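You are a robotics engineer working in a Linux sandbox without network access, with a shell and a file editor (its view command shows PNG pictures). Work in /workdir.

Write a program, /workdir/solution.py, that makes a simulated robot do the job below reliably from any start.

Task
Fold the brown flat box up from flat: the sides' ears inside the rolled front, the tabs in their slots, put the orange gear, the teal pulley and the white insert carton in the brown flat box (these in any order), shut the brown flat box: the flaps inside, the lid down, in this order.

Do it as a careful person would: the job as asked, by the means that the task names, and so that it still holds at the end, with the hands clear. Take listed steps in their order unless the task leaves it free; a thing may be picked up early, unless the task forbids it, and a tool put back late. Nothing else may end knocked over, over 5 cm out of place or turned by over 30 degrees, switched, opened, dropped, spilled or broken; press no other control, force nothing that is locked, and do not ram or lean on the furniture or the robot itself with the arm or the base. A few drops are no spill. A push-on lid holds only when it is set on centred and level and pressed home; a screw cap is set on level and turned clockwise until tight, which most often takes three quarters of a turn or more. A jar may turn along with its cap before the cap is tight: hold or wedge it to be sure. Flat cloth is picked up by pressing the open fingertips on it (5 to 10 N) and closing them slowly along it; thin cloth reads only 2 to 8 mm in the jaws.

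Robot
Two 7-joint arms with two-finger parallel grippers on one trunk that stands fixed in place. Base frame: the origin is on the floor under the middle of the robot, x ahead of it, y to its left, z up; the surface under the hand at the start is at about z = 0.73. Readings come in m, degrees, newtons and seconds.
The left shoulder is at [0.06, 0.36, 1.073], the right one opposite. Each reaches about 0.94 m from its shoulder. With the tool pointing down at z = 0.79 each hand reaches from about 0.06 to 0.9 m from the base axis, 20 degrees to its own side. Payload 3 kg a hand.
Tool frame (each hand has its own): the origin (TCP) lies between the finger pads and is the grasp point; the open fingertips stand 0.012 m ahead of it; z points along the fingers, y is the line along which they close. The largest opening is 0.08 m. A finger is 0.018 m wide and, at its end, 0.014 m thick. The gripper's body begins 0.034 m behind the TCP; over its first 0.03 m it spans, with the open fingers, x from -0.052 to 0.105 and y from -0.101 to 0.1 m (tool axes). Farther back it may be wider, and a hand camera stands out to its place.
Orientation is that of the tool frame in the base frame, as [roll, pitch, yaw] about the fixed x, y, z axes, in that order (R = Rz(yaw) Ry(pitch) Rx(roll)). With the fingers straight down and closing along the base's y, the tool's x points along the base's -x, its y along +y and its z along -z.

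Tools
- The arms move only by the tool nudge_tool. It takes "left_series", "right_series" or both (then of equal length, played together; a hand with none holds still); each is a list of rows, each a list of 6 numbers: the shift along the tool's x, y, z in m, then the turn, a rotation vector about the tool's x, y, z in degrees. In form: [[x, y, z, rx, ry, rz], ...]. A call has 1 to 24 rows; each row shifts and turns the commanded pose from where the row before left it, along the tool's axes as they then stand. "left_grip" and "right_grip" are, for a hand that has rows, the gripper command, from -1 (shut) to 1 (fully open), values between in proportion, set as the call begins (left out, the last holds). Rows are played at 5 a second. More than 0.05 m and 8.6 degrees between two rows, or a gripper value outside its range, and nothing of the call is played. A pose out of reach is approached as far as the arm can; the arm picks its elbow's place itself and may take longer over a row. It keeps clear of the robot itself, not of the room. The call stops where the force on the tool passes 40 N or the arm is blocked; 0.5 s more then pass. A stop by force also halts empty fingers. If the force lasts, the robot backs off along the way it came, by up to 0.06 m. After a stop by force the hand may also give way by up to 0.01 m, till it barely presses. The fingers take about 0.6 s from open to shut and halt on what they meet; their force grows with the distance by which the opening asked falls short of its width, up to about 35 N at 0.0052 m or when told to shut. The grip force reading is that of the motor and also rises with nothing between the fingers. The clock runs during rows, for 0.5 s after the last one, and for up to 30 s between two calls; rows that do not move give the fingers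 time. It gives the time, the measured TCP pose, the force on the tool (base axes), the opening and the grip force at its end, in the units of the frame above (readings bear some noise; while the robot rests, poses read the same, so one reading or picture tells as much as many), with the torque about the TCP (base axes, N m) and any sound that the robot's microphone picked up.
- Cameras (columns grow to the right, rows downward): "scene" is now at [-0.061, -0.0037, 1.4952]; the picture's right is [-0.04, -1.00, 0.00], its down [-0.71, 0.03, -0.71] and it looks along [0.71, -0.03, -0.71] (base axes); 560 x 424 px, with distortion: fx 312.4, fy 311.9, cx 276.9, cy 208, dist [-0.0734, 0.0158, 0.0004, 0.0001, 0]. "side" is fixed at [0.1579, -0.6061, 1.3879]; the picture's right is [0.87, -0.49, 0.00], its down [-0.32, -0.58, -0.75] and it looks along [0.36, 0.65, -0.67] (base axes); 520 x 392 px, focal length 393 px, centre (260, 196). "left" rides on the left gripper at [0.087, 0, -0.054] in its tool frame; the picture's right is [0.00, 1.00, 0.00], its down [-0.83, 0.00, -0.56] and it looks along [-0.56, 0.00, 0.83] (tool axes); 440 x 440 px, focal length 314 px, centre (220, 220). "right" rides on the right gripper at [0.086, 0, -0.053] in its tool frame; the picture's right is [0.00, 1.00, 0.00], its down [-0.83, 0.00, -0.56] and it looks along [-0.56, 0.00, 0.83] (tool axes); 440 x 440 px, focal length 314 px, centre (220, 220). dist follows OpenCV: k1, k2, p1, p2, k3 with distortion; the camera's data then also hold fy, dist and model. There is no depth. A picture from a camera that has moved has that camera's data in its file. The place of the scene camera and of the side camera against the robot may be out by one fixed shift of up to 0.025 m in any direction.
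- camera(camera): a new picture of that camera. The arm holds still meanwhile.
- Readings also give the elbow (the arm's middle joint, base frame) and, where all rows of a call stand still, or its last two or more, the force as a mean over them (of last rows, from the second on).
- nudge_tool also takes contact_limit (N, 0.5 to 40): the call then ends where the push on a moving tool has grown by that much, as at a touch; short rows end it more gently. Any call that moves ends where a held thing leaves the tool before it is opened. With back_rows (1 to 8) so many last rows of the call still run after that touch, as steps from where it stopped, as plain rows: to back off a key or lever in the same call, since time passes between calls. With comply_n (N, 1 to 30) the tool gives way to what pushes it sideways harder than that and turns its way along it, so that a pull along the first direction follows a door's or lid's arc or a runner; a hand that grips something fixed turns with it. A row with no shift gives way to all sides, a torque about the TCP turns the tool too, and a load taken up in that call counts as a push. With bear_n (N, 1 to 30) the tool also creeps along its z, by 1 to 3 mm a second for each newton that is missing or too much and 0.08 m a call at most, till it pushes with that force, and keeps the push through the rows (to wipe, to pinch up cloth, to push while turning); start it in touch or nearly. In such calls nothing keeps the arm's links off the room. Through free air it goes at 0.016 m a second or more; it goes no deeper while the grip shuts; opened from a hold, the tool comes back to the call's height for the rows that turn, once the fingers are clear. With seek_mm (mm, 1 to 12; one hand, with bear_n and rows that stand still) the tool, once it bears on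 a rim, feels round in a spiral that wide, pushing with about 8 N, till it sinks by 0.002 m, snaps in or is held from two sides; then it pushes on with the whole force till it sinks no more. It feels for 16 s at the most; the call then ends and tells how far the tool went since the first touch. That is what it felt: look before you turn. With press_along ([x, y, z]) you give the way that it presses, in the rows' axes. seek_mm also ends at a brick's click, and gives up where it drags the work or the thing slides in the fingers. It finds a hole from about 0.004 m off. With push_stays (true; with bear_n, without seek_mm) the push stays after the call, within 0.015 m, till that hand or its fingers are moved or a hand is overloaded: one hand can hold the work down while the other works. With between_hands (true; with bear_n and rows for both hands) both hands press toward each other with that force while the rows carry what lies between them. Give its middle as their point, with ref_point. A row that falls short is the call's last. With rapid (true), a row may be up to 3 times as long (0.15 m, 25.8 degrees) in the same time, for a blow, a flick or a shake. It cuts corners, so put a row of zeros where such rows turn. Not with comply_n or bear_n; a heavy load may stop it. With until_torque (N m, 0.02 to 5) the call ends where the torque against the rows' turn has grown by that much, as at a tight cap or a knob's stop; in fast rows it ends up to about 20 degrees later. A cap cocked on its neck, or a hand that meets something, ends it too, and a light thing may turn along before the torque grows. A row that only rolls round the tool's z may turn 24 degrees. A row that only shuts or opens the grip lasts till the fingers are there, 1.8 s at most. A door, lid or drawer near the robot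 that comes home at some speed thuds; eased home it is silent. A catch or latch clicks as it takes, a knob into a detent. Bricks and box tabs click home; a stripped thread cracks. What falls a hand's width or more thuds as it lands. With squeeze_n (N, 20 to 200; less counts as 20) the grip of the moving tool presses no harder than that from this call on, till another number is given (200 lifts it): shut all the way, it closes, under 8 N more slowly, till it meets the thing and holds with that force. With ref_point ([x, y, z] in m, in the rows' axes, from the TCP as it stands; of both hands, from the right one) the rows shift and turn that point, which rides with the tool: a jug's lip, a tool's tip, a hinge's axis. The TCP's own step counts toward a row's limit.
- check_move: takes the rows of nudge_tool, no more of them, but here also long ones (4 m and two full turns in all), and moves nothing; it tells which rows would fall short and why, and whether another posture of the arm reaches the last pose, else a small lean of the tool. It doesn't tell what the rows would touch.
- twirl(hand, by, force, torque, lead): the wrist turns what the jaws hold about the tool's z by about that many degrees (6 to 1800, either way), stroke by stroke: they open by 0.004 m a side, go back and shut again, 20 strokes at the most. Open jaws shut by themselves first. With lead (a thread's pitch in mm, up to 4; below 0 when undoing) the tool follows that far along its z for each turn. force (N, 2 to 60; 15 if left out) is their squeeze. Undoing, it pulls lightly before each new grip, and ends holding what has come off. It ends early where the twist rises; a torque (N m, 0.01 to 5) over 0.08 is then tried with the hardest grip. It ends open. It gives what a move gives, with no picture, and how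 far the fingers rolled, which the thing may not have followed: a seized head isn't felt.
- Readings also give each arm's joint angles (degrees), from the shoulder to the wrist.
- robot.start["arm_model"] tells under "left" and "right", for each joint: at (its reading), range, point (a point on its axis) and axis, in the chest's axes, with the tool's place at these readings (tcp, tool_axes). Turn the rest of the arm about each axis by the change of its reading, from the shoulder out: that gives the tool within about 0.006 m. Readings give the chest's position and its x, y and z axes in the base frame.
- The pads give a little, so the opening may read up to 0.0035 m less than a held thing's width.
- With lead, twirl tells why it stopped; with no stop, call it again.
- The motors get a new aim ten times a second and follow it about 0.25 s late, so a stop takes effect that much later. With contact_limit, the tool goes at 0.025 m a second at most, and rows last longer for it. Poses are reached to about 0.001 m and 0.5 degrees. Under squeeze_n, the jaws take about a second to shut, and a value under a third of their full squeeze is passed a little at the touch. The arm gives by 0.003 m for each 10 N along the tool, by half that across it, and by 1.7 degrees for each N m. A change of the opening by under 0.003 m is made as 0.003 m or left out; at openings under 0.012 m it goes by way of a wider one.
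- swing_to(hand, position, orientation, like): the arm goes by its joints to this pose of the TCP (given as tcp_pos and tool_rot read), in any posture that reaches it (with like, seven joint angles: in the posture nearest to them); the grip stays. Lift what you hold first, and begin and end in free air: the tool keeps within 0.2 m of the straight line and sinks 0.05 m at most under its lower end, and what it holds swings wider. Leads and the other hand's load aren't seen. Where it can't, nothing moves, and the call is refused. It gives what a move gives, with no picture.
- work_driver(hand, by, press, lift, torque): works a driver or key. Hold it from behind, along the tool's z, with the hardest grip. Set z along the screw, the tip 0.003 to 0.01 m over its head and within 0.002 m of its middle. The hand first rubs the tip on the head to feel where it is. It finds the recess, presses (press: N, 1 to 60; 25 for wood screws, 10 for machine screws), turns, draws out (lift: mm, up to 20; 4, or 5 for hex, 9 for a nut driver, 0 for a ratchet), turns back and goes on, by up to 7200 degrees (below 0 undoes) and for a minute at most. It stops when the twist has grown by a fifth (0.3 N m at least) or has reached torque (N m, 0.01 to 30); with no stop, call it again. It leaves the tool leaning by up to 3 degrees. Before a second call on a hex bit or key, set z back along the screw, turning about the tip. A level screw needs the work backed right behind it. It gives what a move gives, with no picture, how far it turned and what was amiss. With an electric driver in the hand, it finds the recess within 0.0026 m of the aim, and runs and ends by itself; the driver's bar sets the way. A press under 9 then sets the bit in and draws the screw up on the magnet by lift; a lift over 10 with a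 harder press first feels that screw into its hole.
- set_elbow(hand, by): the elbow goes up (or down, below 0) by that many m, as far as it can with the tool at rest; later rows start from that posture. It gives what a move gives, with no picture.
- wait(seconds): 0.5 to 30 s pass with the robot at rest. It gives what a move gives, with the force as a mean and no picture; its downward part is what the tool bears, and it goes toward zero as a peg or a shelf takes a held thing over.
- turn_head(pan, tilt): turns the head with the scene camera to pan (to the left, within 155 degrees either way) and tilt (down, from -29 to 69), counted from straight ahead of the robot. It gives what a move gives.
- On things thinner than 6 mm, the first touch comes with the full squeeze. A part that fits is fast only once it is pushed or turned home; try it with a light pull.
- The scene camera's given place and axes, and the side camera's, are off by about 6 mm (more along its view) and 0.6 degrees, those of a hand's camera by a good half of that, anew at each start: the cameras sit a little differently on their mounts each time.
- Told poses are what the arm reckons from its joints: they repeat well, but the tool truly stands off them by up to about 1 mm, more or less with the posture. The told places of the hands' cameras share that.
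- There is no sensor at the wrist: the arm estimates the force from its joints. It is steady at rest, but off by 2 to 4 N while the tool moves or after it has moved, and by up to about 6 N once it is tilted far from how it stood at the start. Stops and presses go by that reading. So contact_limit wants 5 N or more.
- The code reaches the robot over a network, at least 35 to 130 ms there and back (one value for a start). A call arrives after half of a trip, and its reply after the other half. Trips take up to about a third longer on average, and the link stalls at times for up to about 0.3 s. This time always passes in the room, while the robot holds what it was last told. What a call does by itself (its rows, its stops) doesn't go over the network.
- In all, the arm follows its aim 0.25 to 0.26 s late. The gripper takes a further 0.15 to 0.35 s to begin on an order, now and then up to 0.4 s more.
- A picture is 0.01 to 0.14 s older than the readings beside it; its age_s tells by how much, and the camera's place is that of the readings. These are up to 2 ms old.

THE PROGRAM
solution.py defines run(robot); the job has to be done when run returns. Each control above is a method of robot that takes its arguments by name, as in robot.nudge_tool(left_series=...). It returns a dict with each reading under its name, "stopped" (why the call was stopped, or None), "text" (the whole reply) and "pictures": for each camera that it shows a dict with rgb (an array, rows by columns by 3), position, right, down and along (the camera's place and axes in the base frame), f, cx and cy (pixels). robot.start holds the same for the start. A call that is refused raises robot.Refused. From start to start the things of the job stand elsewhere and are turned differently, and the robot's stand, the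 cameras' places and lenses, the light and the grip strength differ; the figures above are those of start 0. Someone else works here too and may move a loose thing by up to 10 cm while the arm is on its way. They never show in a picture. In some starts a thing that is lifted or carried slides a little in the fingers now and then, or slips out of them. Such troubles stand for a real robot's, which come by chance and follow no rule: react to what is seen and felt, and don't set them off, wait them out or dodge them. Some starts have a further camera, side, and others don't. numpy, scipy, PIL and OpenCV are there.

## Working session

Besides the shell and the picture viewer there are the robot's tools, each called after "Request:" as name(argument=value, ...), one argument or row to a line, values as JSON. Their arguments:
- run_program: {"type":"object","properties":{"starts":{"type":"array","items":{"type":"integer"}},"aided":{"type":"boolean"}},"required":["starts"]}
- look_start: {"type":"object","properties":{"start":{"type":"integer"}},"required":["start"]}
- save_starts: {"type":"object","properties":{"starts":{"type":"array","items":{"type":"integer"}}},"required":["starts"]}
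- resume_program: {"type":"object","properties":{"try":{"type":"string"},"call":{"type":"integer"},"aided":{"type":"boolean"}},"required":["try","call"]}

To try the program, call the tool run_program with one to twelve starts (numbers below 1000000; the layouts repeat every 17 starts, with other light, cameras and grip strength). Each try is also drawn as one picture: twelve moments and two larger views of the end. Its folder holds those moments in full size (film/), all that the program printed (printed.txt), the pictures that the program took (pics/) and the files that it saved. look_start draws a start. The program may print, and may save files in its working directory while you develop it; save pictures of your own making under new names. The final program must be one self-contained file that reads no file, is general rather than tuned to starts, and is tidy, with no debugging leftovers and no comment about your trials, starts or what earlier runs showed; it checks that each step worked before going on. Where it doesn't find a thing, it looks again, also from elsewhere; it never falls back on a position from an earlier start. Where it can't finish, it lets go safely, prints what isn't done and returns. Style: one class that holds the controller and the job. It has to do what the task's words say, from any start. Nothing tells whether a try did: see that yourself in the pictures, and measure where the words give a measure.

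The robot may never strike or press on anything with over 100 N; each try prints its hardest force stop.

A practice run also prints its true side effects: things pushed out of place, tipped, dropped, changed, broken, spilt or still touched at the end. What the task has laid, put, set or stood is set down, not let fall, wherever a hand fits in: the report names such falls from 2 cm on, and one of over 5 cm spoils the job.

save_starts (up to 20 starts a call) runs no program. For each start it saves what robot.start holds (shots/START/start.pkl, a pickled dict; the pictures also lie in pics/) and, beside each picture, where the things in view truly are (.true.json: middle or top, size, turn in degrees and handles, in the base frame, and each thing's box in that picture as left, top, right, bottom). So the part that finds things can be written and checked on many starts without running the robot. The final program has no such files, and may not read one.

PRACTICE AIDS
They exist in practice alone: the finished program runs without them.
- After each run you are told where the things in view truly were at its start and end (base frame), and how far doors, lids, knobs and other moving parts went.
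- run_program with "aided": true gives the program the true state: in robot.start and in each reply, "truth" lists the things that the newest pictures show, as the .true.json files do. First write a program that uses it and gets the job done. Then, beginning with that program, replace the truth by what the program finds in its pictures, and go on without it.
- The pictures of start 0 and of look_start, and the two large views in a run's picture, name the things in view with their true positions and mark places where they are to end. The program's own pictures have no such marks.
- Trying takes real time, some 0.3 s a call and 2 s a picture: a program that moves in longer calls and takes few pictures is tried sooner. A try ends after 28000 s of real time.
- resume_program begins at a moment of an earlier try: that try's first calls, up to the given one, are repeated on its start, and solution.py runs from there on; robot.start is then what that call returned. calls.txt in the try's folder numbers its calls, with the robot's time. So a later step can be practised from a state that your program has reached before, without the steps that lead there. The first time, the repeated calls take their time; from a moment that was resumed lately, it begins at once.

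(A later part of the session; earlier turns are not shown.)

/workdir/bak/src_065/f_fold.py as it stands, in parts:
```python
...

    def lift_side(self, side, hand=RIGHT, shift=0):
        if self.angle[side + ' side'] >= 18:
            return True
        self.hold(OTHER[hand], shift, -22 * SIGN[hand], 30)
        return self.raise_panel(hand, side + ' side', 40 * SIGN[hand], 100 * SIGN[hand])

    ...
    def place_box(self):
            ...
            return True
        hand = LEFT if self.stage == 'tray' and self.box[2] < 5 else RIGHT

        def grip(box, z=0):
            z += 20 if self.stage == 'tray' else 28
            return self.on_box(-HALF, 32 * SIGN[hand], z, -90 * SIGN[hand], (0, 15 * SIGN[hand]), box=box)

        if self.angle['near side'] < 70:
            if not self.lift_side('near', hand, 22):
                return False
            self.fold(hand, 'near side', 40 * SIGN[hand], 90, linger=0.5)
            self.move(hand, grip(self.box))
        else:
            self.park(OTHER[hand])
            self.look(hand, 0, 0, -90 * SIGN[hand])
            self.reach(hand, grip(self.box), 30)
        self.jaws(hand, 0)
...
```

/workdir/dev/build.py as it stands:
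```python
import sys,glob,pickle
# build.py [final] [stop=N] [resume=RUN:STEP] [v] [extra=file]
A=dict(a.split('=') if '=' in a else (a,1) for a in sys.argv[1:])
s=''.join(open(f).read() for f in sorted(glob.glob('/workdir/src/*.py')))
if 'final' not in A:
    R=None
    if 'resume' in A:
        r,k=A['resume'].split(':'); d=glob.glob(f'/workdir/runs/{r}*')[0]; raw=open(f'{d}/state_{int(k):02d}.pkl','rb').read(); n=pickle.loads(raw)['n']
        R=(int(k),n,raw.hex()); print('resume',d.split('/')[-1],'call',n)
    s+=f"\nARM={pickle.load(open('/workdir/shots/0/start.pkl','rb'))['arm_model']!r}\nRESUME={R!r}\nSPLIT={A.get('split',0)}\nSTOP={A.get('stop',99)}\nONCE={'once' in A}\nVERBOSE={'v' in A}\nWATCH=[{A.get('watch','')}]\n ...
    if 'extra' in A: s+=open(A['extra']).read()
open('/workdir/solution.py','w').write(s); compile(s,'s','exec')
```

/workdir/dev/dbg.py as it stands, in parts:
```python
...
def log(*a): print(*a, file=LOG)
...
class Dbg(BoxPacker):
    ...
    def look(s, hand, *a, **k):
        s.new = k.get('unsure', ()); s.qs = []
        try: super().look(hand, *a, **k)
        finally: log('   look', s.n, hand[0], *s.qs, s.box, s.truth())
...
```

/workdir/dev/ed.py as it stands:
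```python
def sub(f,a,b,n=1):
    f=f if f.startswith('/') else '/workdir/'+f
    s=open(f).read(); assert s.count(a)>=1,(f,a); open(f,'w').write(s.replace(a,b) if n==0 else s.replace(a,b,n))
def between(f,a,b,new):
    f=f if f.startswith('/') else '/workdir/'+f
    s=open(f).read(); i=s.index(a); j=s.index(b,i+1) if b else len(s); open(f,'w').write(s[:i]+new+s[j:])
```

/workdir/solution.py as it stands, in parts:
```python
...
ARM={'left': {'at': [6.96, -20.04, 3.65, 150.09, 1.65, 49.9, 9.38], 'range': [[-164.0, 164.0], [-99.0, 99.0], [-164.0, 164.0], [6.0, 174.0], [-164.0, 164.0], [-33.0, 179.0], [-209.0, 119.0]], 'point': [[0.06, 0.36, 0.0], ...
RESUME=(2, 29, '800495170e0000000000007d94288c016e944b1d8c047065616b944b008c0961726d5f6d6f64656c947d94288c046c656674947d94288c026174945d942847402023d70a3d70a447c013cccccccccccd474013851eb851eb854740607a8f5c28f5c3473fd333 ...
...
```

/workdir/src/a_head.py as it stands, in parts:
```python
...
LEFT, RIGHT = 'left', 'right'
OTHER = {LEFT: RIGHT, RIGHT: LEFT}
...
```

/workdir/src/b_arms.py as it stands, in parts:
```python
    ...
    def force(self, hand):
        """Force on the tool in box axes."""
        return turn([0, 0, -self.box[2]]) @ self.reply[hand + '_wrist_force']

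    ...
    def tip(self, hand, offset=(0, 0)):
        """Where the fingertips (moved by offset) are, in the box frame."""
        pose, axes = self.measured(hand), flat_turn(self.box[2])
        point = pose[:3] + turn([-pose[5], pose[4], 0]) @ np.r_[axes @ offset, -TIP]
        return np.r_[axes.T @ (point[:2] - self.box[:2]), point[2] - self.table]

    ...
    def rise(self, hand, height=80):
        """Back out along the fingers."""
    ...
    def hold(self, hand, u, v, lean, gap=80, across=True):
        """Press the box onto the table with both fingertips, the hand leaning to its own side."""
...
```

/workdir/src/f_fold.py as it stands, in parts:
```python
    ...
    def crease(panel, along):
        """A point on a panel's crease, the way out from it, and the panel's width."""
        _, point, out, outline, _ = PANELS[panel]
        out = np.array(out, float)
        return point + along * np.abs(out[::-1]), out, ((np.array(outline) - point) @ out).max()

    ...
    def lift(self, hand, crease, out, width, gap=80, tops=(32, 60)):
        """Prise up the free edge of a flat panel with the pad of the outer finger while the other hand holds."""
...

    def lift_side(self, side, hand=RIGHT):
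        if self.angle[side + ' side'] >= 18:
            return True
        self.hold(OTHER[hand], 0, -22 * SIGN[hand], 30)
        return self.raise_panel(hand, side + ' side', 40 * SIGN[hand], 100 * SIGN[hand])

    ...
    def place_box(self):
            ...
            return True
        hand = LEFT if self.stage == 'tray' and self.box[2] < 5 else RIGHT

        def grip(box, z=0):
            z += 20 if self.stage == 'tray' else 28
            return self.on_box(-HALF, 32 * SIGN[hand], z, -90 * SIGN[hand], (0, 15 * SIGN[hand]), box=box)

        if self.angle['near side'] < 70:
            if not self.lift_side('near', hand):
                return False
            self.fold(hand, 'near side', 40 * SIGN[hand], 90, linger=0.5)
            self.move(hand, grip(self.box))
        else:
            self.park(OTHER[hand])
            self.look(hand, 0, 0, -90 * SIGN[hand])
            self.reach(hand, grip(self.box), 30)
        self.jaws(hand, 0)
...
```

```bash
cd /workdir; python3 - <<'E'
exec(open('/workdir/dev/ed.py').read())
sub('src/f_fold.py',"def lift_side(self, side, hand=RIGHT):","def lift_side(self, side, hand=RIGHT, shift=0):")
sub('src/f_fold.py',"self.hold(OTHER[hand], 0, -22","self.hold(OTHER[hand], shift, -22")
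sub('src/f_fold.py',"self.lift_side('near', hand)","self.lift_side('near', hand, 22)")
E
cat > dev/x_spike.py <<'E'
def run(robot):
    b = Dbg(robot); b.__dict__.update(pickle.loads(bytes.fromhex(RESUME[2]))); b.arm_model = ARM; b.grey = {k: np.r_[g, 4.6][:3].astype(np.float32) for k, g in b.grey.items()}
    for rep in range(3):
        for shift, v, lean in ((22, 22, 30), (31, 22, 30), (22, 10, 24), (22, 22, 30)):
            try:
                b.held = None; b.hold(LEFT, shift, v, lean); b.look(RIGHT, 0, -100, 90)
                b.lift(RIGHT, *b.crease('near side', -40), tops=(22,)); log('OK', shift, v, lean, b.force(LEFT), b.tip(LEFT))
            except RuntimeError as e: log('BAD', shift, v, lean, str(e)[:40])
            b.rise(RIGHT); b.rise(LEFT); b.look(RIGHT, 0, -100, 90)
        b.hold(LEFT, 0, 22, 30); b.lift(RIGHT, *b.crease('far side', -40), tops=(15,)); b.lift(RIGHT, *b.crease('far side', -40), tops=(15,)); b.rise(RIGHT); b.rise(LEFT); b.look(RIGHT, 0, -100, 90)
E
python3 dev/build.py resume=065_start2:2 extra=dev/x_spike.py
```

```text
resume 065_start2 call 29
```

Request:
resume_program(
  try="065_start2",
  call=29,
  aided=true,
)

```text
start 2: the program crashed; ended at 332 s after 208 calls; force stops 1, the hardest at 40 N; side effects: parts box is still touched; picture: runs/069_start2/film.png
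truly, at the start (base frame, m): brown flat box middle [0.66, -0.072, 0.731], turned -168.0 degrees; orange gear middle [0.536, 0.185, 0.741], turned 68.0 degrees; brown flat box inside top [0.661, -0.074, 0.733], turned -168.0 degrees; teal pulley middle [0.641, 0.248, 0.74], turned 120.0 degrees; white insert carton middle [0.786, 0.248, 0.74], turned -97.0 degrees; brown flat box right side middle [0.551, -0.095, 0.731], turned to 0.0 degrees (shut 90.0, open 0.0); brown flat box right back ear middle [0.574, -0.204, 0.731], turned to 0.0 degrees (shut 90.0, open 0.0); brown flat box inner wall middle [0.626, 0.094, 0.731], turned to -0.0 degrees (shut 90.0, open 0.0); brown flat box right front ear middle [0.528, 0.015, 0.731], turned to -0.0 degrees (shut 90.0, open 0.0); brown flat box wall top middle [0.631, 0.066, 0.731], turned to -0.0 degrees (shut 90.0, open 0.0); brown flat box back wall middle [0.683, -0.182, 0.731], turned to -0.0 degrees (shut 90.0, open 0.0); brown flat box right lid wing middle [0.606, -0.311, 0.731], turned to 0.0 degrees (shut 90.0, open 0.0); brown flat box front wall middle [0.637, 0.038, 0.731], turned to -0.0 degrees (shut 90.0, open 0.0); brown flat box lid middle [0.705, -0.286, 0.731], turned to 0.0 degrees (shut 90.0, open 0.0); brown flat box left front ear middle [0.747, 0.061, 0.731], turned to -0.0 degrees (shut 90.0, open 0.0); brown flat box left side middle [0.77, -0.049, 0.731], turned to 0.0 degrees (shut 90.0, open 0.0)
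truly, at the end (base frame, m): brown flat box middle [0.634, -0.049, 0.731], turned -165.0 degrees; orange gear middle [0.536, 0.185, 0.741], turned 68.0 degrees; brown flat box inside top [0.634, -0.051, 0.733], turned -165.0 degrees; teal pulley middle [0.641, 0.248, 0.74], turned 120.0 degrees; white insert carton middle [0.786, 0.248, 0.74], turned -97.0 degrees; brown flat box left side middle [0.742, -0.019, 0.733], turned to 3.4 degrees (shut 90.0, open 0.0); brown flat box left back ear middle [0.772, -0.127, 0.733], turned to 0.1 degrees (shut 90.0, open 0.0); brown flat box front wall middle [0.604, 0.059, 0.732], turned to 0.0 degrees (shut 90.0, open 0.0); brown flat box wall top middle [0.596, 0.087, 0.732], turned to -0.0 degrees (shut 90.0, open 0.0); brown flat box right side middle [0.526, -0.079, 0.737], turned to 11.8 degrees (shut 90.0, open 0.0); brown flat box back wall middle [0.664, -0.157, 0.731], turned to 0.0 degrees (shut 90.0, open 0.0); brown flat box left front ear middle [0.712, 0.089, 0.733], turned to 0.0 degrees (shut 90.0, open 0.0); brown flat box inner wall middle [0.589, 0.114, 0.732], turned to -0.0 degrees (shut 90.0, open 0.0); brown flat box right front ear middle [0.497, 0.03, 0.737], turned to -0.0 degrees (shut 90.0, open 0.0); brown flat box right back ear middle [0.556, -0.186, 0.737], turned to 0.0 degrees (shut 90.0, open 0.0); brown flat box left lid wing middle [0.791, -0.236, 0.731], turned to 0.0 degrees (shut 90.0, open 0.0)
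truly, parts that move: brown flat box right side turns from 90 (shut) to 0 (open) degrees: 0 at the start, 0 to 30.4 on the way, 11.8 at the end; brown flat box right back ear turns from 90 (shut) to 0 (open) degrees: 0 at the start, 0 to 0 on the way, 0 at the end; brown flat box inner wall turns from 90 (shut) to 0 (open) degrees: -0 at the start, -0 to -0 on the way, -0 at the end; brown flat box right front ear turns from 90 (shut) to 0 (open) degrees: -0 at the start, -0 to -0 on the way, -0 at the end; brown flat box wall top turns from 90 (shut) to 0 (open) degrees: -0 at the start, -0 to -0 on the way, -0 at the end; brown flat box back wall turns from 90 (shut) to 0 (open) degrees: -0 at the start, -0 to -0 on the way, 0 at the end; brown flat box right lid wing turns from 90 (shut) to 0 (open) degrees: 0 at the start, 0 to 0 on the way, 0 at the end; brown flat box front wall turns from 90 (shut) to 0 (open) degrees: -0 at the start, -0 to 0.1 on the way, 0 at the end
Traceback (most recent call last):
  File "solution.py", line 1374, in run
    b.hold(LEFT, 0, 22, 30); b.lift(RIGHT, *b.crease('far side', -40), tops=(15,)); b.lift(RIGHT, *b.crease('far side', -40), tops=(15,)); b.rise(RIGHT); b.rise(LEFT); b.look(RIGHT, 0, -100, 90)
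                             ~~~~~~^^^^^^^^^^^^^^^^^^^^^^^^^^^^^^^^^^^^^^^^^^^^^^^
  File "solution.py", line 696, in lift
    self.move(hand, pad(radius, floor), step=1)
    ~~~~~~~~~^^^^^^^^^^^^^^^^^^^^^^^^^^^^^^^^^^
  File "solution.py", line 241, in move
    arrived = self.play({hand: path}, **options)
  File "solution.py", line 1326, in play
    if not SPLIT or s.k not in WATCH or n < 20: return super().play(paths, **o)
                                                       ~~~~~~~~~~~~^^^^^^^^^^^^
  File "solution.py", line 181, in play
    if self.stopped():
       ~~~~~~~~~~~~^^
  File "solution.py", line 191, in stopped
    raise RuntimeError(why)
RuntimeError: stopped in row 4 (left hand): the force on the tool passed its limit at 40 N (the readings are from after the stop); the commanded pose is now the measured one
```

```bash
cd /workdir; grep -A1 -E "^(OK|BAD)" runs/069_start2/log.txt | grep -v "^--" | cut -c1-110 | paste - -; grep STOP runs/069_start2/log.txt | cut -c1-20,120-230
```

```text
OK 22 22 30 [ 5.6  1.9 24.5] [22.9 22.   7. ]	   look 50 r 0.99 [658.  -67.   12.5] err [-1.   1.  -0.5] 
OK 31 22 30 [ 8.9 -0.4 21. ] [29.9 22.2  7. ]	   look 72 r 0.88 [653.5 -63.3  13.1] err [-1.5  2.7  0.1] 
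OK 22 10 24 [ 5.3  3.3 26.8] [22.3 11.7  5.9]	   look 96 r 0.83 [650.  -62.4  13.2] err [-1.   1.6 -0.8] ns 0/5
OK 22 22 30 [ 6.4 -0.3 22.5] [22.9 22.6  7. ]	   look 116 r 0.82 [647.7 -59.9  14. ] err [-1.3  1.1 -0. ] ns 0/6
OK 22 22 30 [ 6.8  1.  23.9] [22.1 22.8  7.2]	   look 163 r 0.81 [641.5 -55.8  13.7] err [-1.5  1.2 -0.3] ns 0/8
OK 31 22 30 [ 7.   0.2 24.7] [31.1 23.4  6.8]	   look 184 r 0.81 [640.3 -52.5  14.3] err [-0.7  1.5 -0.7] ns 0/9
OK 22 10 24 [ 6.3  0.5 22. ] [23.  10.7  6.4]	   look 205 r 0.78 0.78 [639.6 -49.   14.9] err [ 0.6  2.  -0.1] ns 0/11
OK 22 22 30 [ 7.  -0.6 23.1] [23.8 21.8  6.9]	   look 225 r 0.75 0.74 [635.  -47.1  15.6] err [-1.   0.9 -0.4] ns 0/12
   STOP 237 stopped he  [ 0.2 22.3  7.5] [ 2.2 -1.3 -0.8] [ 95.4 -32.2   6.3] [ 1.  -0.7 -0.7]
```

```bash
cd /workdir && ls && wc -l src/*.py && cat src/a_head.py src/b_arms.py
```

```text
bak
dev
pics
runs
shots
solution.py
src
start0
v
  119 src/a_head.py
  201 src/b_arms.py
  213 src/c_sight.py
   36 src/d_things.py
   93 src/e_look.py
  279 src/f_fold.py
  121 src/g_pack.py
  123 src/h_shut.py
   70 src/z_job.py
 1255 total
"""Fold a flat mailer box, pack three things into it and shut it.

Lengths are in mm, angles in degrees.  The box frame has its origin on the
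table under the middle of the base: u runs to the far side wall, v to the front
(the robot's left), and the lid lies towards -v.  A hand pose is
(x, y, z, yaw, lean x, lean y): the tool points down, is turned by yaw, and its
upper end is then leant towards the given direction.
"""
import contextlib
import itertools
from functools import partial

import cv2
import numpy as np
from scipy.optimize import least_squares
from scipy.spatial.transform import Rotation

LEFT, RIGHT = 'left', 'right'
OTHER = {LEFT: RIGHT, RIGHT: LEFT}
SIGN = {LEFT: 1, RIGHT: -1}
TIP = 12.4          # fingertips ahead of the TCP
FLANK = 8.8         # half the width of a finger
FINGER = 14.2       # thickness of a finger
CARD = 3.0
HALF = 86.5         # middle of the base to its creases
GEAR, PULLEY, CARTON = 'orange gear', 'teal pulley', 'white insert carton'
RADIUS = {GEAR: 23.5, PULLEY: 21.0, CARTON: 31.0}
ELBOW_OUT = (-78, 33, 82, 119, -38, 62, 22)      # joint angles of either arm, reaching ahead with its elbow out
BERTH = {GEAR: (-33, -28), PULLEY: (33, -28), CARTON: (0, 27)}


def sin(angle):
    return np.sin(np.radians(angle))


def cos(angle):
    return np.cos(np.radians(angle))


def turn(vector):
    """Matrix of a rotation vector given in degrees."""
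    return cv2.Rodrigues(np.radians(np.asarray(vector, float)))[0]


def flat_turn(angle):
    return np.array([[cos(angle), -sin(angle)], [sin(angle), cos(angle)]])


def tool_axes(pose):
    return turn([-pose[5], pose[4], 0]) @ turn([0, 0, pose[3]]) @ np.diag([-1., 1., -1.])


def die_line():
    """Panels of the blank: parent, point on the crease, way out from it, outline, printed disc."""
    def mirrored(*half):
        return [(s * u, v) for u, v in half for s in (1, -1)]

    panels = {
        'base': (None, (0, 0), (0, 0), mirrored((HALF, HALF), (HALF, -HALF)), None),
        'front': ('base', (0, HALF), (0, 1), mirrored((87.5, HALF), (88, 138.5)), (0, 112)),
        'rim': ('front', (0, 137.7), (0, 1), mirrored((84, 137.7), (84, 144.1)), None),
        'inner wall': ('rim', (0, 144.1), (0, 1), mirrored((84, 144.1), (81, 193.5)), (0, 170.4)),
        'back': ('base', (0, -HALF), (0, -1), mirrored((87, -HALF), (87, -138.5)), (0, -112.2)),
        'lid': ('back', (0, -137.8), (0, -1), mirrored((83.3, -137.8), (83.3, -301.3)), None),
        'flap': ('lid', (0, -300.8), (0, -1), mirrored((77.7, -300.8), (65.8, -343.7)), (0, -322.1))}
    side = [(HALF, 83.2), (137.5, 83.2), (137.5, -83.2), (HALF, -83.2)]
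    ear = [(89.4, 83.2), (135.8, 83.2), (135.8, 123.2), (125.5, 143), (89.4, 143)]
    tab = [(30, 193.5), (32, 196.6), (63, 196.6), (65, 193.5)]
    wing = [(82, -144.3), (91, -146), (100, -151.6), (108, -161), (115, -171.8), (125.5, -192.3),
            (125.5, -277.7), (82, -294.5)]
    for name, s in (('near', -1), ('far', 1)):
        panels[name + ' side'] = ('base', (s * HALF, 0), (s, 0), np.multiply(side, (s, 1)), (s * 111.9, 0))
        panels[name + ' tab'] = ('inner wall', (0, 193.5), (0, 1), np.multiply(tab, (s, 1)), None)
        panels[name + ' wing'] = ('lid', (s * 82, 0), (s, 0), np.multiply(wing, (s, 1)), (s * 103.5, -219.3))
        for end, t in (('front', 1), ('back', -1)):
            panels[f'{name} {end} ear'] = (name + ' side', (0, t * 83.2), (0, t), np.multiply(ear, (s, t)),
                                           (s * 112.7, t * 113))
    return panels


PANELS = die_line()

# What a stage needs of the box's place: hand places within reach (hand, u, v, lean), and strips
# (half width, from v, to v) that the box covers and that the fingers use.
STAGES = {
    'tray': {'reach': [(LEFT, 0, 22, 30), (LEFT, 87, 123, 0), (LEFT, 66, 49, 0), (LEFT, 0, 60, 0),
                       (RIGHT, 106, 20, 0), (RIGHT, 106, -40, -15)],
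             'covers': [(138, -143, 143), (84, 0, 197), (126, -345, -143)],
             'uses': [(165, -55, 35), (12, 0, 226)]},
    'lid': {'reach': [(LEFT, 35, -30, 0), (LEFT, 0, -185, 22), (LEFT, 0, -155, 18), (RIGHT, 95, -215, -15)],
            'covers': [(90, -143, 90), (126, -345, -143)],
            'uses': [(100, -90, 110), (150, -255, -200)]}}


class BoxPacker:
    """Controller for both arms, the models of what they see, and the job."""

    def __init__(self, robot):
        self.robot = robot
        self.reply = robot.start
        self.arm_model = robot.start.get('arm_model')
        self.table = 730.0
        self.edge = 0.0                     # x of the table's near edge
        self.box = np.zeros(3)              # x, y, yaw
        self.angle = dict.fromkeys(PANELS, 0.0)
        self.loose = set()                  # folded panels whose angles are followed in the pictures
        self.stage = 'tray'
        self.things = {}                    # x, y, yaw of the things that still lie on the table
        self.packed = {}                    # u, v of the things in the box
        self.sure_table = np.zeros(2)       # range of y that is known to be table
        self.clicks = 0
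        self.mount = {camera: np.zeros(6) for camera in (LEFT, RIGHT, 'scene')}
        self.grey = {camera: np.zeros(3, np.float32) for camera in self.mount}
        self.aim = {hand: np.zeros(6) for hand in OTHER}
        self.held = None                    # hand and place by which the box is held down
        self.rest_force = np.zeros(3)
        for hand in OTHER:
            self.aim[hand] = self.measured(hand)

    # ------------------------------------------------------------------ arms

    def call(self, control, **arguments):
        self.reply = getattr(self.robot, control)(**arguments)
        self.clicks += str(self.reply.get('heard', '')).count('click')

    def measured(self, hand):
        axes = Rotation.from_euler('xyz', self.reply[hand + '_tool_rot'], degrees=True).as_matrix()
        up = -axes[:, 2]
        lean = np.degrees(up[:2] / np.sinc(np.arccos(min(up[2], 1.0)) / np.pi))
        upright = turn([-lean[1], lean[0], 0]).T @ axes
        yaw = np.degrees(np.arctan2(-upright[1, 0], -upright[0, 0]))
        yaw += 360 * round((self.aim[hand][3] - yaw) / 360)
        return np.r_[1000 * np.array(self.reply[hand + '_tcp_pos']), yaw, lean]

    def opening(self, hand):
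        return 1000 * self.reply[hand + '_grip_width']

    def force(self, hand):
        """Force on the tool in box axes."""
        return turn([0, 0, -self.box[2]]) @ self.reply[hand + '_wrist_force']

    def tool_pose(self, point, yaw, lean=(0, 0), offset=(0, 0)):
        """Pose that puts the fingertips' middle, moved by offset within their plane, at a point of the base frame."""
        pose = np.r_[point, yaw, lean].astype(float)
        pose[:3] -= turn([-pose[5], pose[4], 0]) @ [offset[0], offset[1], -TIP]
        return pose

    def on_box(self, u, v, z, yaw, lean=(0, 0), offset=(0, 0), box=None):
        """As tool_pose, with everything given in the box frame."""
        box = self.box if box is None else box
        axes = flat_turn(box[2])
        return self.tool_pose(np.r_[box[:2] + axes @ (u, v), self.table + z], yaw + box[2], axes @ lean, axes @ offset)

    def tip(self, hand, offset=(0, 0)):
        """Where the fingertips (moved by offset) are, in the box frame."""
        pose, axes = self.measured(hand), flat_turn(self.box[2])
        point = pose[:3] + turn([-pose[5], pose[4], 0]) @ np.r_[axes @ offset, -TIP]
        return np.r_[axes.T @ (point[:2] - self.box[:2]), point[2] - self.table]

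    @staticmethod
    def slack(hand, pose):
        """By how much the arm could stretch beyond a pose (or each of many)."""
        tilt = np.radians(np.linalg.norm(pose[..., 4:], axis=-1, keepdims=True))
        up = np.concatenate([np.radians(pose[..., 4:]) * np.sinc(tilt / np.pi), np.cos(tilt)], -1)
        span = np.array([60, 360 * SIGN[hand], 1073]) - pose[..., :3] - 207 * up
        along = (span * up).sum(-1)
        return 719 - np.hypot(along, np.sqrt((span * span).sum(-1) - along ** 2) - 88)

    def play(self, paths, **options):
        """Send equally long lists of poses, one row each.  False if a contact limit ended the move."""
        for first in range(0, len(next(iter(paths.values()))), 24):
            series = {}
            for hand, path in paths.items():
                rows = series[hand + '_series'] = []
                for pose in path[first:first + 24]:
                    back = tool_axes(self.aim[hand]).T
                    twist = Rotation.from_matrix(back @ tool_axes(pose)).as_rotvec(degrees=True)
                    rows.append(np.r_[back @ (pose[:3] - self.aim[hand][:3]) / 1000, twist].tolist())
                    self.aim[hand] = pose
            self.call('nudge_tool', **series, **options)
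            if self.stopped():
                return False
        return True

    def stopped(self):
        """True after a stop that was asked for; any other stop is an error.  Both arms then rest where they are."""
        why = self.reply['stopped'] or next((key for key in self.reply if 'out of reach' in key), None)
        if why:
            self.aim, self.held = {hand: self.measured(hand) for hand in OTHER}, None
            if 'as was asked' not in why:
                raise RuntimeError(why)
        return bool(why)

    def swing(self, hand, pose, like):
        """Go to a pose by the joints, in the posture nearest to the given one.  False if the arm cannot."""
        orientation = Rotation.from_matrix(tool_axes(pose)).as_euler('xyz', degrees=True)
        try:
            self.call('swing_to', hand=hand, position=(pose[:3] / 1000).tolist(), orientation=orientation.tolist(),
                      like=[float(angle) for angle in like])
        except self.robot.Refused:
            return False
        self.aim[hand] = self.measured(hand)
        return not self.stopped()

    def swivel(self, hand, angles):
        """How far the elbow is swung out about the line from shoulder to wrist, and the joint motion that swings it."""
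        model, axes, origin, points, ways = self.arm_model[hand], np.eye(3), np.zeros(3), [], []
        for point, way, change in zip(np.array(model['point']), np.array(model['axis']), angles - model['at']):
            points.append(axes @ point + origin)
            ways.append(axes @ way)
            twist = turn(way * change)
            origin, axes = origin + axes @ (point - twist @ point), axes @ twist
        line, elbow = points[4] - points[1], points[3] - points[1]
        side = np.cross((0, 0, 1), line)
        up = np.cross(line, side) / np.linalg.norm(line)
        motion = np.linalg.svd(np.c_[np.cross(points, ways), ways].T)[2][-1]
        return np.degrees(np.arctan2(SIGN[hand] * elbow @ side, elbow @ up)), motion

    def spread_elbow(self, hand):
        """Swing the elbow out in small steps, which keeps the two forearms apart."""
        low, high = np.array(self.arm_model[hand]['range']).T
        for _ in range(5):
            angles = np.array(self.reply[hand + '_joint angles'])
            swivel, motion = self.swivel(hand, angles)
            gain = self.swivel(hand, angles + motion)[0] - swivel
            like = angles + motion * np.clip((36 - swivel) / gain, -25, 25)
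            if (swivel > 26 or angles[1] < 5 or min(*(like - low), *(high - like)) < 8
                    or not self.swing(hand, self.aim[hand], like)):
                break

    def move(self, hand, *poses, step=40.0, gap=None, free=False, **options):
        """Go through the poses.  After a free move the aim is set to where the hand truly is."""
        path, last = [], self.aim[hand]
        for pose in poses:
            change = pose - last
            count = max(np.linalg.norm(change[:3]) / step, (abs(change[3]) + np.linalg.norm(change[4:])) / 8, 1)
            path += list(np.linspace(last, pose, int(np.ceil(count)) + 1)[1:])
            last = pose
        if gap is not None:
            options = {hand + '_grip': float(np.clip(gap / 40 - 1, -1, 1)), 'squeeze_n': 200, **options}
        arrived = self.play({hand: path}, **options)
        if free:
            self.aim[hand] = self.measured(hand)
        return arrived

    def insist(self, hand, pose, **options):
        """Move on to a pose even when card that only brushes both fingers is reported as dropped."""
        held, other = self.held, self.aim[OTHER[hand]]
        for repeat in range(8):
            try:
                if repeat and held:
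                    self.move(OTHER[hand], other, step=4)
                    self.held = held
                return self.move(hand, pose, **options)
            except RuntimeError as stop:
                if 'left the tool' not in str(stop):
                    raise
        raise RuntimeError('the fingers keep losing the card')

    def move_both(self, left, right, rows):
        self.play({hand: np.linspace(self.aim[hand], pose, rows + 1)[1:]
                   for hand, pose in ((LEFT, left), (RIGHT, right))})

    def jaws(self, hand, gap, **options):
        self.insist(hand, self.aim[hand], gap=gap, **options)

    def raised(self, pose, height):
        return np.r_[pose[:2], max(pose[2], self.table + height + TIP), pose[3:]]

    def rise(self, hand, height=80):
        """Back out along the fingers."""
        if self.held and self.held[0] == hand:
            self.held = None
        way = self.table + height + TIP - self.aim[hand][2]
        if way > 2:
            axis = tool_axes(self.aim[hand])[:, 2]
            self.move(hand, self.aim[hand] + np.r_[way * axis / min(axis[2], -0.8), 0, 0, 0], free=True)

    def reach(self, hand, pose, gap=None, height=80):
        """Go up, across and down to a pose in free air."""
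        self.rise(hand, height)
        self.move(hand, self.raised(pose, height), gap=gap, free=True)
        self.spread_elbow(hand)
        if gap is not None and abs(self.opening(hand) - gap) > 4:
            self.jaws(hand, gap)
        if pose[2] < self.table + height + TIP:
            self.move(hand, pose, free=True)

    def park(self, hand):
        """Take a hand out of the way, and unwind its arm if the elbow is not on the outer side."""
        place = np.array([470, 400 if hand == LEFT else -500, self.table + 260, 0, 0, 0])
        self.reach(hand, place)
        heading, pitch = self.reply[hand + '_joint angles'][:2]
        if heading > 0 or pitch < 0:
            self.swing(hand, np.array([620, 400 * SIGN[hand], self.table + 270, 0, 0, 0]), ELBOW_OUT)
            self.reach(hand, place)

    def hold(self, hand, u, v, lean, gap=80, across=True):
        """Press the box onto the table with both fingertips, the hand leaning to its own side."""
        def pose(z):
            return self.on_box(u, v, CARD + FLANK * sin(lean) + z, -90 * SIGN[hand] * across, (0, SIGN[hand] * lean))

        if self.held != (hand, u, v):
            self.reach(hand, pose(5), gap)
            self.rest_force = self.force(hand)
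            self.move(hand, pose(-3), step=4)
            self.press(hand)
            self.held = (hand, u, v)

    def press(self, hand, sideways=(0, 0), down=26):
        """Move the aim of a hand in contact until it bears the given force."""
        for _ in range(4):
            force = self.force(hand) - self.rest_force
            missing = np.r_[sideways, min(down, force[2] + 18)] - force
            if np.abs(missing).max() < 2.5:
                break
            self.move(hand, self.aim[hand] - np.r_[0.37 * turn([0, 0, self.box[2]]) @ missing, 0, 0, 0], step=3)
        if (self.force(hand) - self.rest_force)[2] < down / 2:
            raise RuntimeError('the holding hand finds nothing to press on')
```

```bash
cd /workdir && cat src/h_shut.py src/z_job.py
```

```text
    # -------------------------------------------------------------- shutting

    def fold_wing(self, side):
        panel = side + ' wing'
        self.hold(LEFT, 0, -155, 18, 60)
        if not self.raise_panel(RIGHT, panel, -216, -260):
            return False
        self.fold(RIGHT, panel, -245, 158)
        self.look(RIGHT, 0, -260, 90, unsure=[panel])
        return self.angle[panel] > 84

    def fold_flap(self):
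        """Bend the front flap only so far that it will still press on the front wall from inside."""
        crease, _, width = self.crease('flap', 0)

        def flank(distance, z):
            return self.on_box(0, crease[1] - distance, z, 90, (0, -10), (0, FLANK))

        def push(a):
            return flank(*self.push_point(width, a, 7))

        self.reach(RIGHT, self.on_box(0, -330, 100, 90))
        self.hold(LEFT, 0, -185, 22, 60)
        if not self.raise_panel(RIGHT, 'flap', 0, -300, gap=40, tops=(28, 48), least=12):
            return False
        self.reach(RIGHT, flank(width + 9, 8), 50)
        self.move(RIGHT, *[push(a) for a in np.linspace(15, 100, 14)])
        self.call('wait', seconds=8)
        self.move(RIGHT, *[push(a) for a in np.linspace(95, 35, 7)], free=True)
        self.angle['flap'] = 59
        self.look(RIGHT, 0, -300, 90, unsure=['flap'])
        return self.angle['flap'] > 48

    def pin(self, v=83, z=51):
        """Pose of the left hand, lying low, with the edge of its fingertips on the rolled front."""
        return self.on_box(0, v, z, -90, (0, 55), (0, FLANK))

    def hold_rim(self):
        if self.held != (LEFT, 0, 83):
            self.reach(LEFT, self.pin(110, 100), 60, 100)
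            self.look(RIGHT, 0, -150, 90, 240)
            self.move(LEFT, self.pin(z=62), free=True)
            self.rest_force = self.force(LEFT)
            self.move(LEFT, self.pin(), step=3)
            self.press(LEFT, down=14)
            self.held = (LEFT, 0, 83)

    @staticmethod
    def lid_point(back, slope, along, off=0.0):
        """v and z of a point so far along the lid and off its outer face, given the slopes of back and lid."""
        return (-HALF - 51.3 * cos(back) - along * cos(slope) - off * sin(slope),
                1.5 + 51.3 * sin(back) + along * sin(slope) - off * cos(slope))

    def raise_lid(self):
        """Lift the lid by its flap until the creases keep it off the table."""
        def grip(slope, out=20):
            flap = 65 + 0.85 * slope
            v, z = self.lid_point(0.7 * slope, slope, 163)
            return self.on_box(0, v - out * cos(flap), z + out * sin(flap), 0, (0, flap - 90))

        self.hold_rim()
        self.reach(RIGHT, grip(0, 80), 30)
        self.move(RIGHT, grip(0))
        self.jaws(RIGHT, 0, squeeze_n=20)
        gripped = 1 < self.opening(RIGHT) < 6
        if gripped:
            self.move(RIGHT, *[grip(slope) for slope in np.linspace(0, 80, 20)[1:]])
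            self.call('wait', seconds=6)
            self.move(RIGHT, *[grip(slope) for slope in np.linspace(80, 40, 8)[1:]])
            self.angle.update(back=22, lid=8)
        self.jaws(RIGHT, 30)
        self.move(RIGHT, grip(40 * gripped, 70), free=True)
        return gripped

    def shut_lid(self):
        """Swing the lid over with the right hand while the left one steers the flap in behind the front."""
        def sweep(slope, along=None, yaw=90):
            along = along or np.interp(slope, (15, 35, 110, 136), (156, 143, 138, 100))
            lean = np.interp(slope, (15, 30, 70), (-45, -56, -40))
            off = 1.5 + FLANK * abs(sin(slope - lean))
            return self.on_box(0, *self.lid_point(min(0.75 * slope, 90), slope, along, off), yaw, (0, lean))

        def lower(slope):
            lean = np.interp(slope, (156, 186), (-38, -8))
            off = 1.5 + FINGER * max(sin(slope - lean), 0)
            return self.on_box(0, *self.lid_point(90, slope, 77, off), 0, (0, lean), (0, 40))

        def flank(v, z):
            return self.on_box(0, v, z, -90, (0, 40), (0, -FLANK))

        def steer(slope, bend):
            v, z = self.lid_point(90, slope, 163)
            flap, out = slope + bend, min(25, z - 68)
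            return flank(v - out * cos(flap) - 1.5 * sin(flap), z + out * sin(flap) - 1.5 * cos(flap))

        self.hold_rim()
        self.move(RIGHT, self.on_box(0, -370, 200, 45, (0, -10)), self.on_box(0, -370, 110, 90, (0, -45)),
                  self.on_box(0, -345, 50, 90, (0, -45)), sweep(15), gap=0)
        self.move(RIGHT, *[sweep(slope) for slope in np.linspace(15, 132, 24)[1:]])
        self.angle.update(back=50, lid=25)
        self.move(RIGHT, sweep(138, 70), sweep(138, 70, 0), step=10)
        self.move(RIGHT, lower(140), gap=80, step=8)
        self.move(RIGHT, *[lower(slope) for slope in (142, 144, 146, 148)])
        self.held = None
        self.move_both(self.pin(z=60), lower(150), 3)
        self.move_both(self.pin(140, 78), lower(156), 4)
        self.move(LEFT, flank(135, 135), steer(156, 35))
        self.move(LEFT, *[steer(156, bend) for bend in (45, 55, 65, 75, 85, 95, 104)], step=4)
        for slope in (160, 163, 166, 169):
            self.move_both(steer(slope, 104), lower(slope), 4)
        self.move(LEFT, flank(90, 72), flank(140, 120), free=True)
        self.move(RIGHT, lower(174), lower(178), lower(181), step=2)
        self.call('wait', seconds=8)
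        self.rise(RIGHT, 260)
        return self.lid_is_down()

    def lid_is_down(self):
        self.park(LEFT)
        self.angle.update(back=88, lid=92, flap=85)
        self.loose.clear()
        self.look(RIGHT, 0, -10, 0, 260, unsure=['lid', 'back'])
        return self.angle['back'] > 80 and self.angle['back'] + self.angle['lid'] > 174

    # ------------------------------------------------------------------- job

    def let_go(self):
        """Free the fingers and back the hands away from the work and from each other."""
        for hand in sorted(OTHER, key=lambda hand: -self.aim[hand][2]):
            with contextlib.suppress(RuntimeError):
                self.jaws(hand, max(self.opening(hand) + 10, 24))
            with contextlib.suppress(RuntimeError):
                self.rise(hand)
            with contextlib.suppress(RuntimeError):
                self.move(hand, self.aim[hand] + (-20, 80 * SIGN[hand], 50, 0, 0, 0), free=True)

    def recover(self):
        """Let go, find the box again and bring it back within reach."""
        self.let_go()
        self.find_box()
        self.place_box()

    def steps(self):
        yield 'the cameras calibrated', self.calibrate
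        yield 'the three things found', partial(self.find_things, RADIUS)
        yield 'the blank brought within reach', self.place_box
        for side in ('near', 'far'):
            yield f'the {side} side raised', partial(self.lift_side, side)
        for side in ('far', 'near'):
            yield f'the {side} side folded up', partial(self.fold_side, side)
        for end, side in itertools.product(('back', 'front'), ('far', 'near')):
            yield f'the {side} {end} ear folded in', partial(self.fold_ear, side, end)
        yield 'the front raised', self.lift_front
        yield 'the front rolled over and its tabs in their slots', self.roll_front
        yield 'the things found again', partial(self.find_things, RADIUS)
        yield 'the tray brought within reach', self.place_box
        for name in RADIUS:
            yield f'the {name} put in', partial(self.pack, name)
        yield 'the box placed for shutting', self.place_box
        for side in ('near', 'far'):
            yield f'the {side} flap bent', partial(self.fold_wing, side)
        yield 'the front flap bent', self.fold_flap
        yield 'the lid raised', self.raise_lid
        yield 'the flaps inside and the lid down', self.shut_lid

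    def attempt(self, step):
        troubled = False
        for _ in range(3):
            try:
                if troubled:
                    self.recover()
                if step():
                    return True
                troubled = False
            except (RuntimeError, self.robot.Refused) as trouble:
                print('Trouble:', trouble)
                troubled = True
        return False

    def work(self):
        goals, steps = zip(*self.steps())
        for done, step in enumerate(steps):
            if not self.attempt(step):
                self.let_go()
                print('Not done:', '; '.join(goals[done:]))
                break
        for hand in OTHER:
            with contextlib.suppress(RuntimeError):
                self.park(hand)


def run(robot):
    BoxPacker(robot).work()
```

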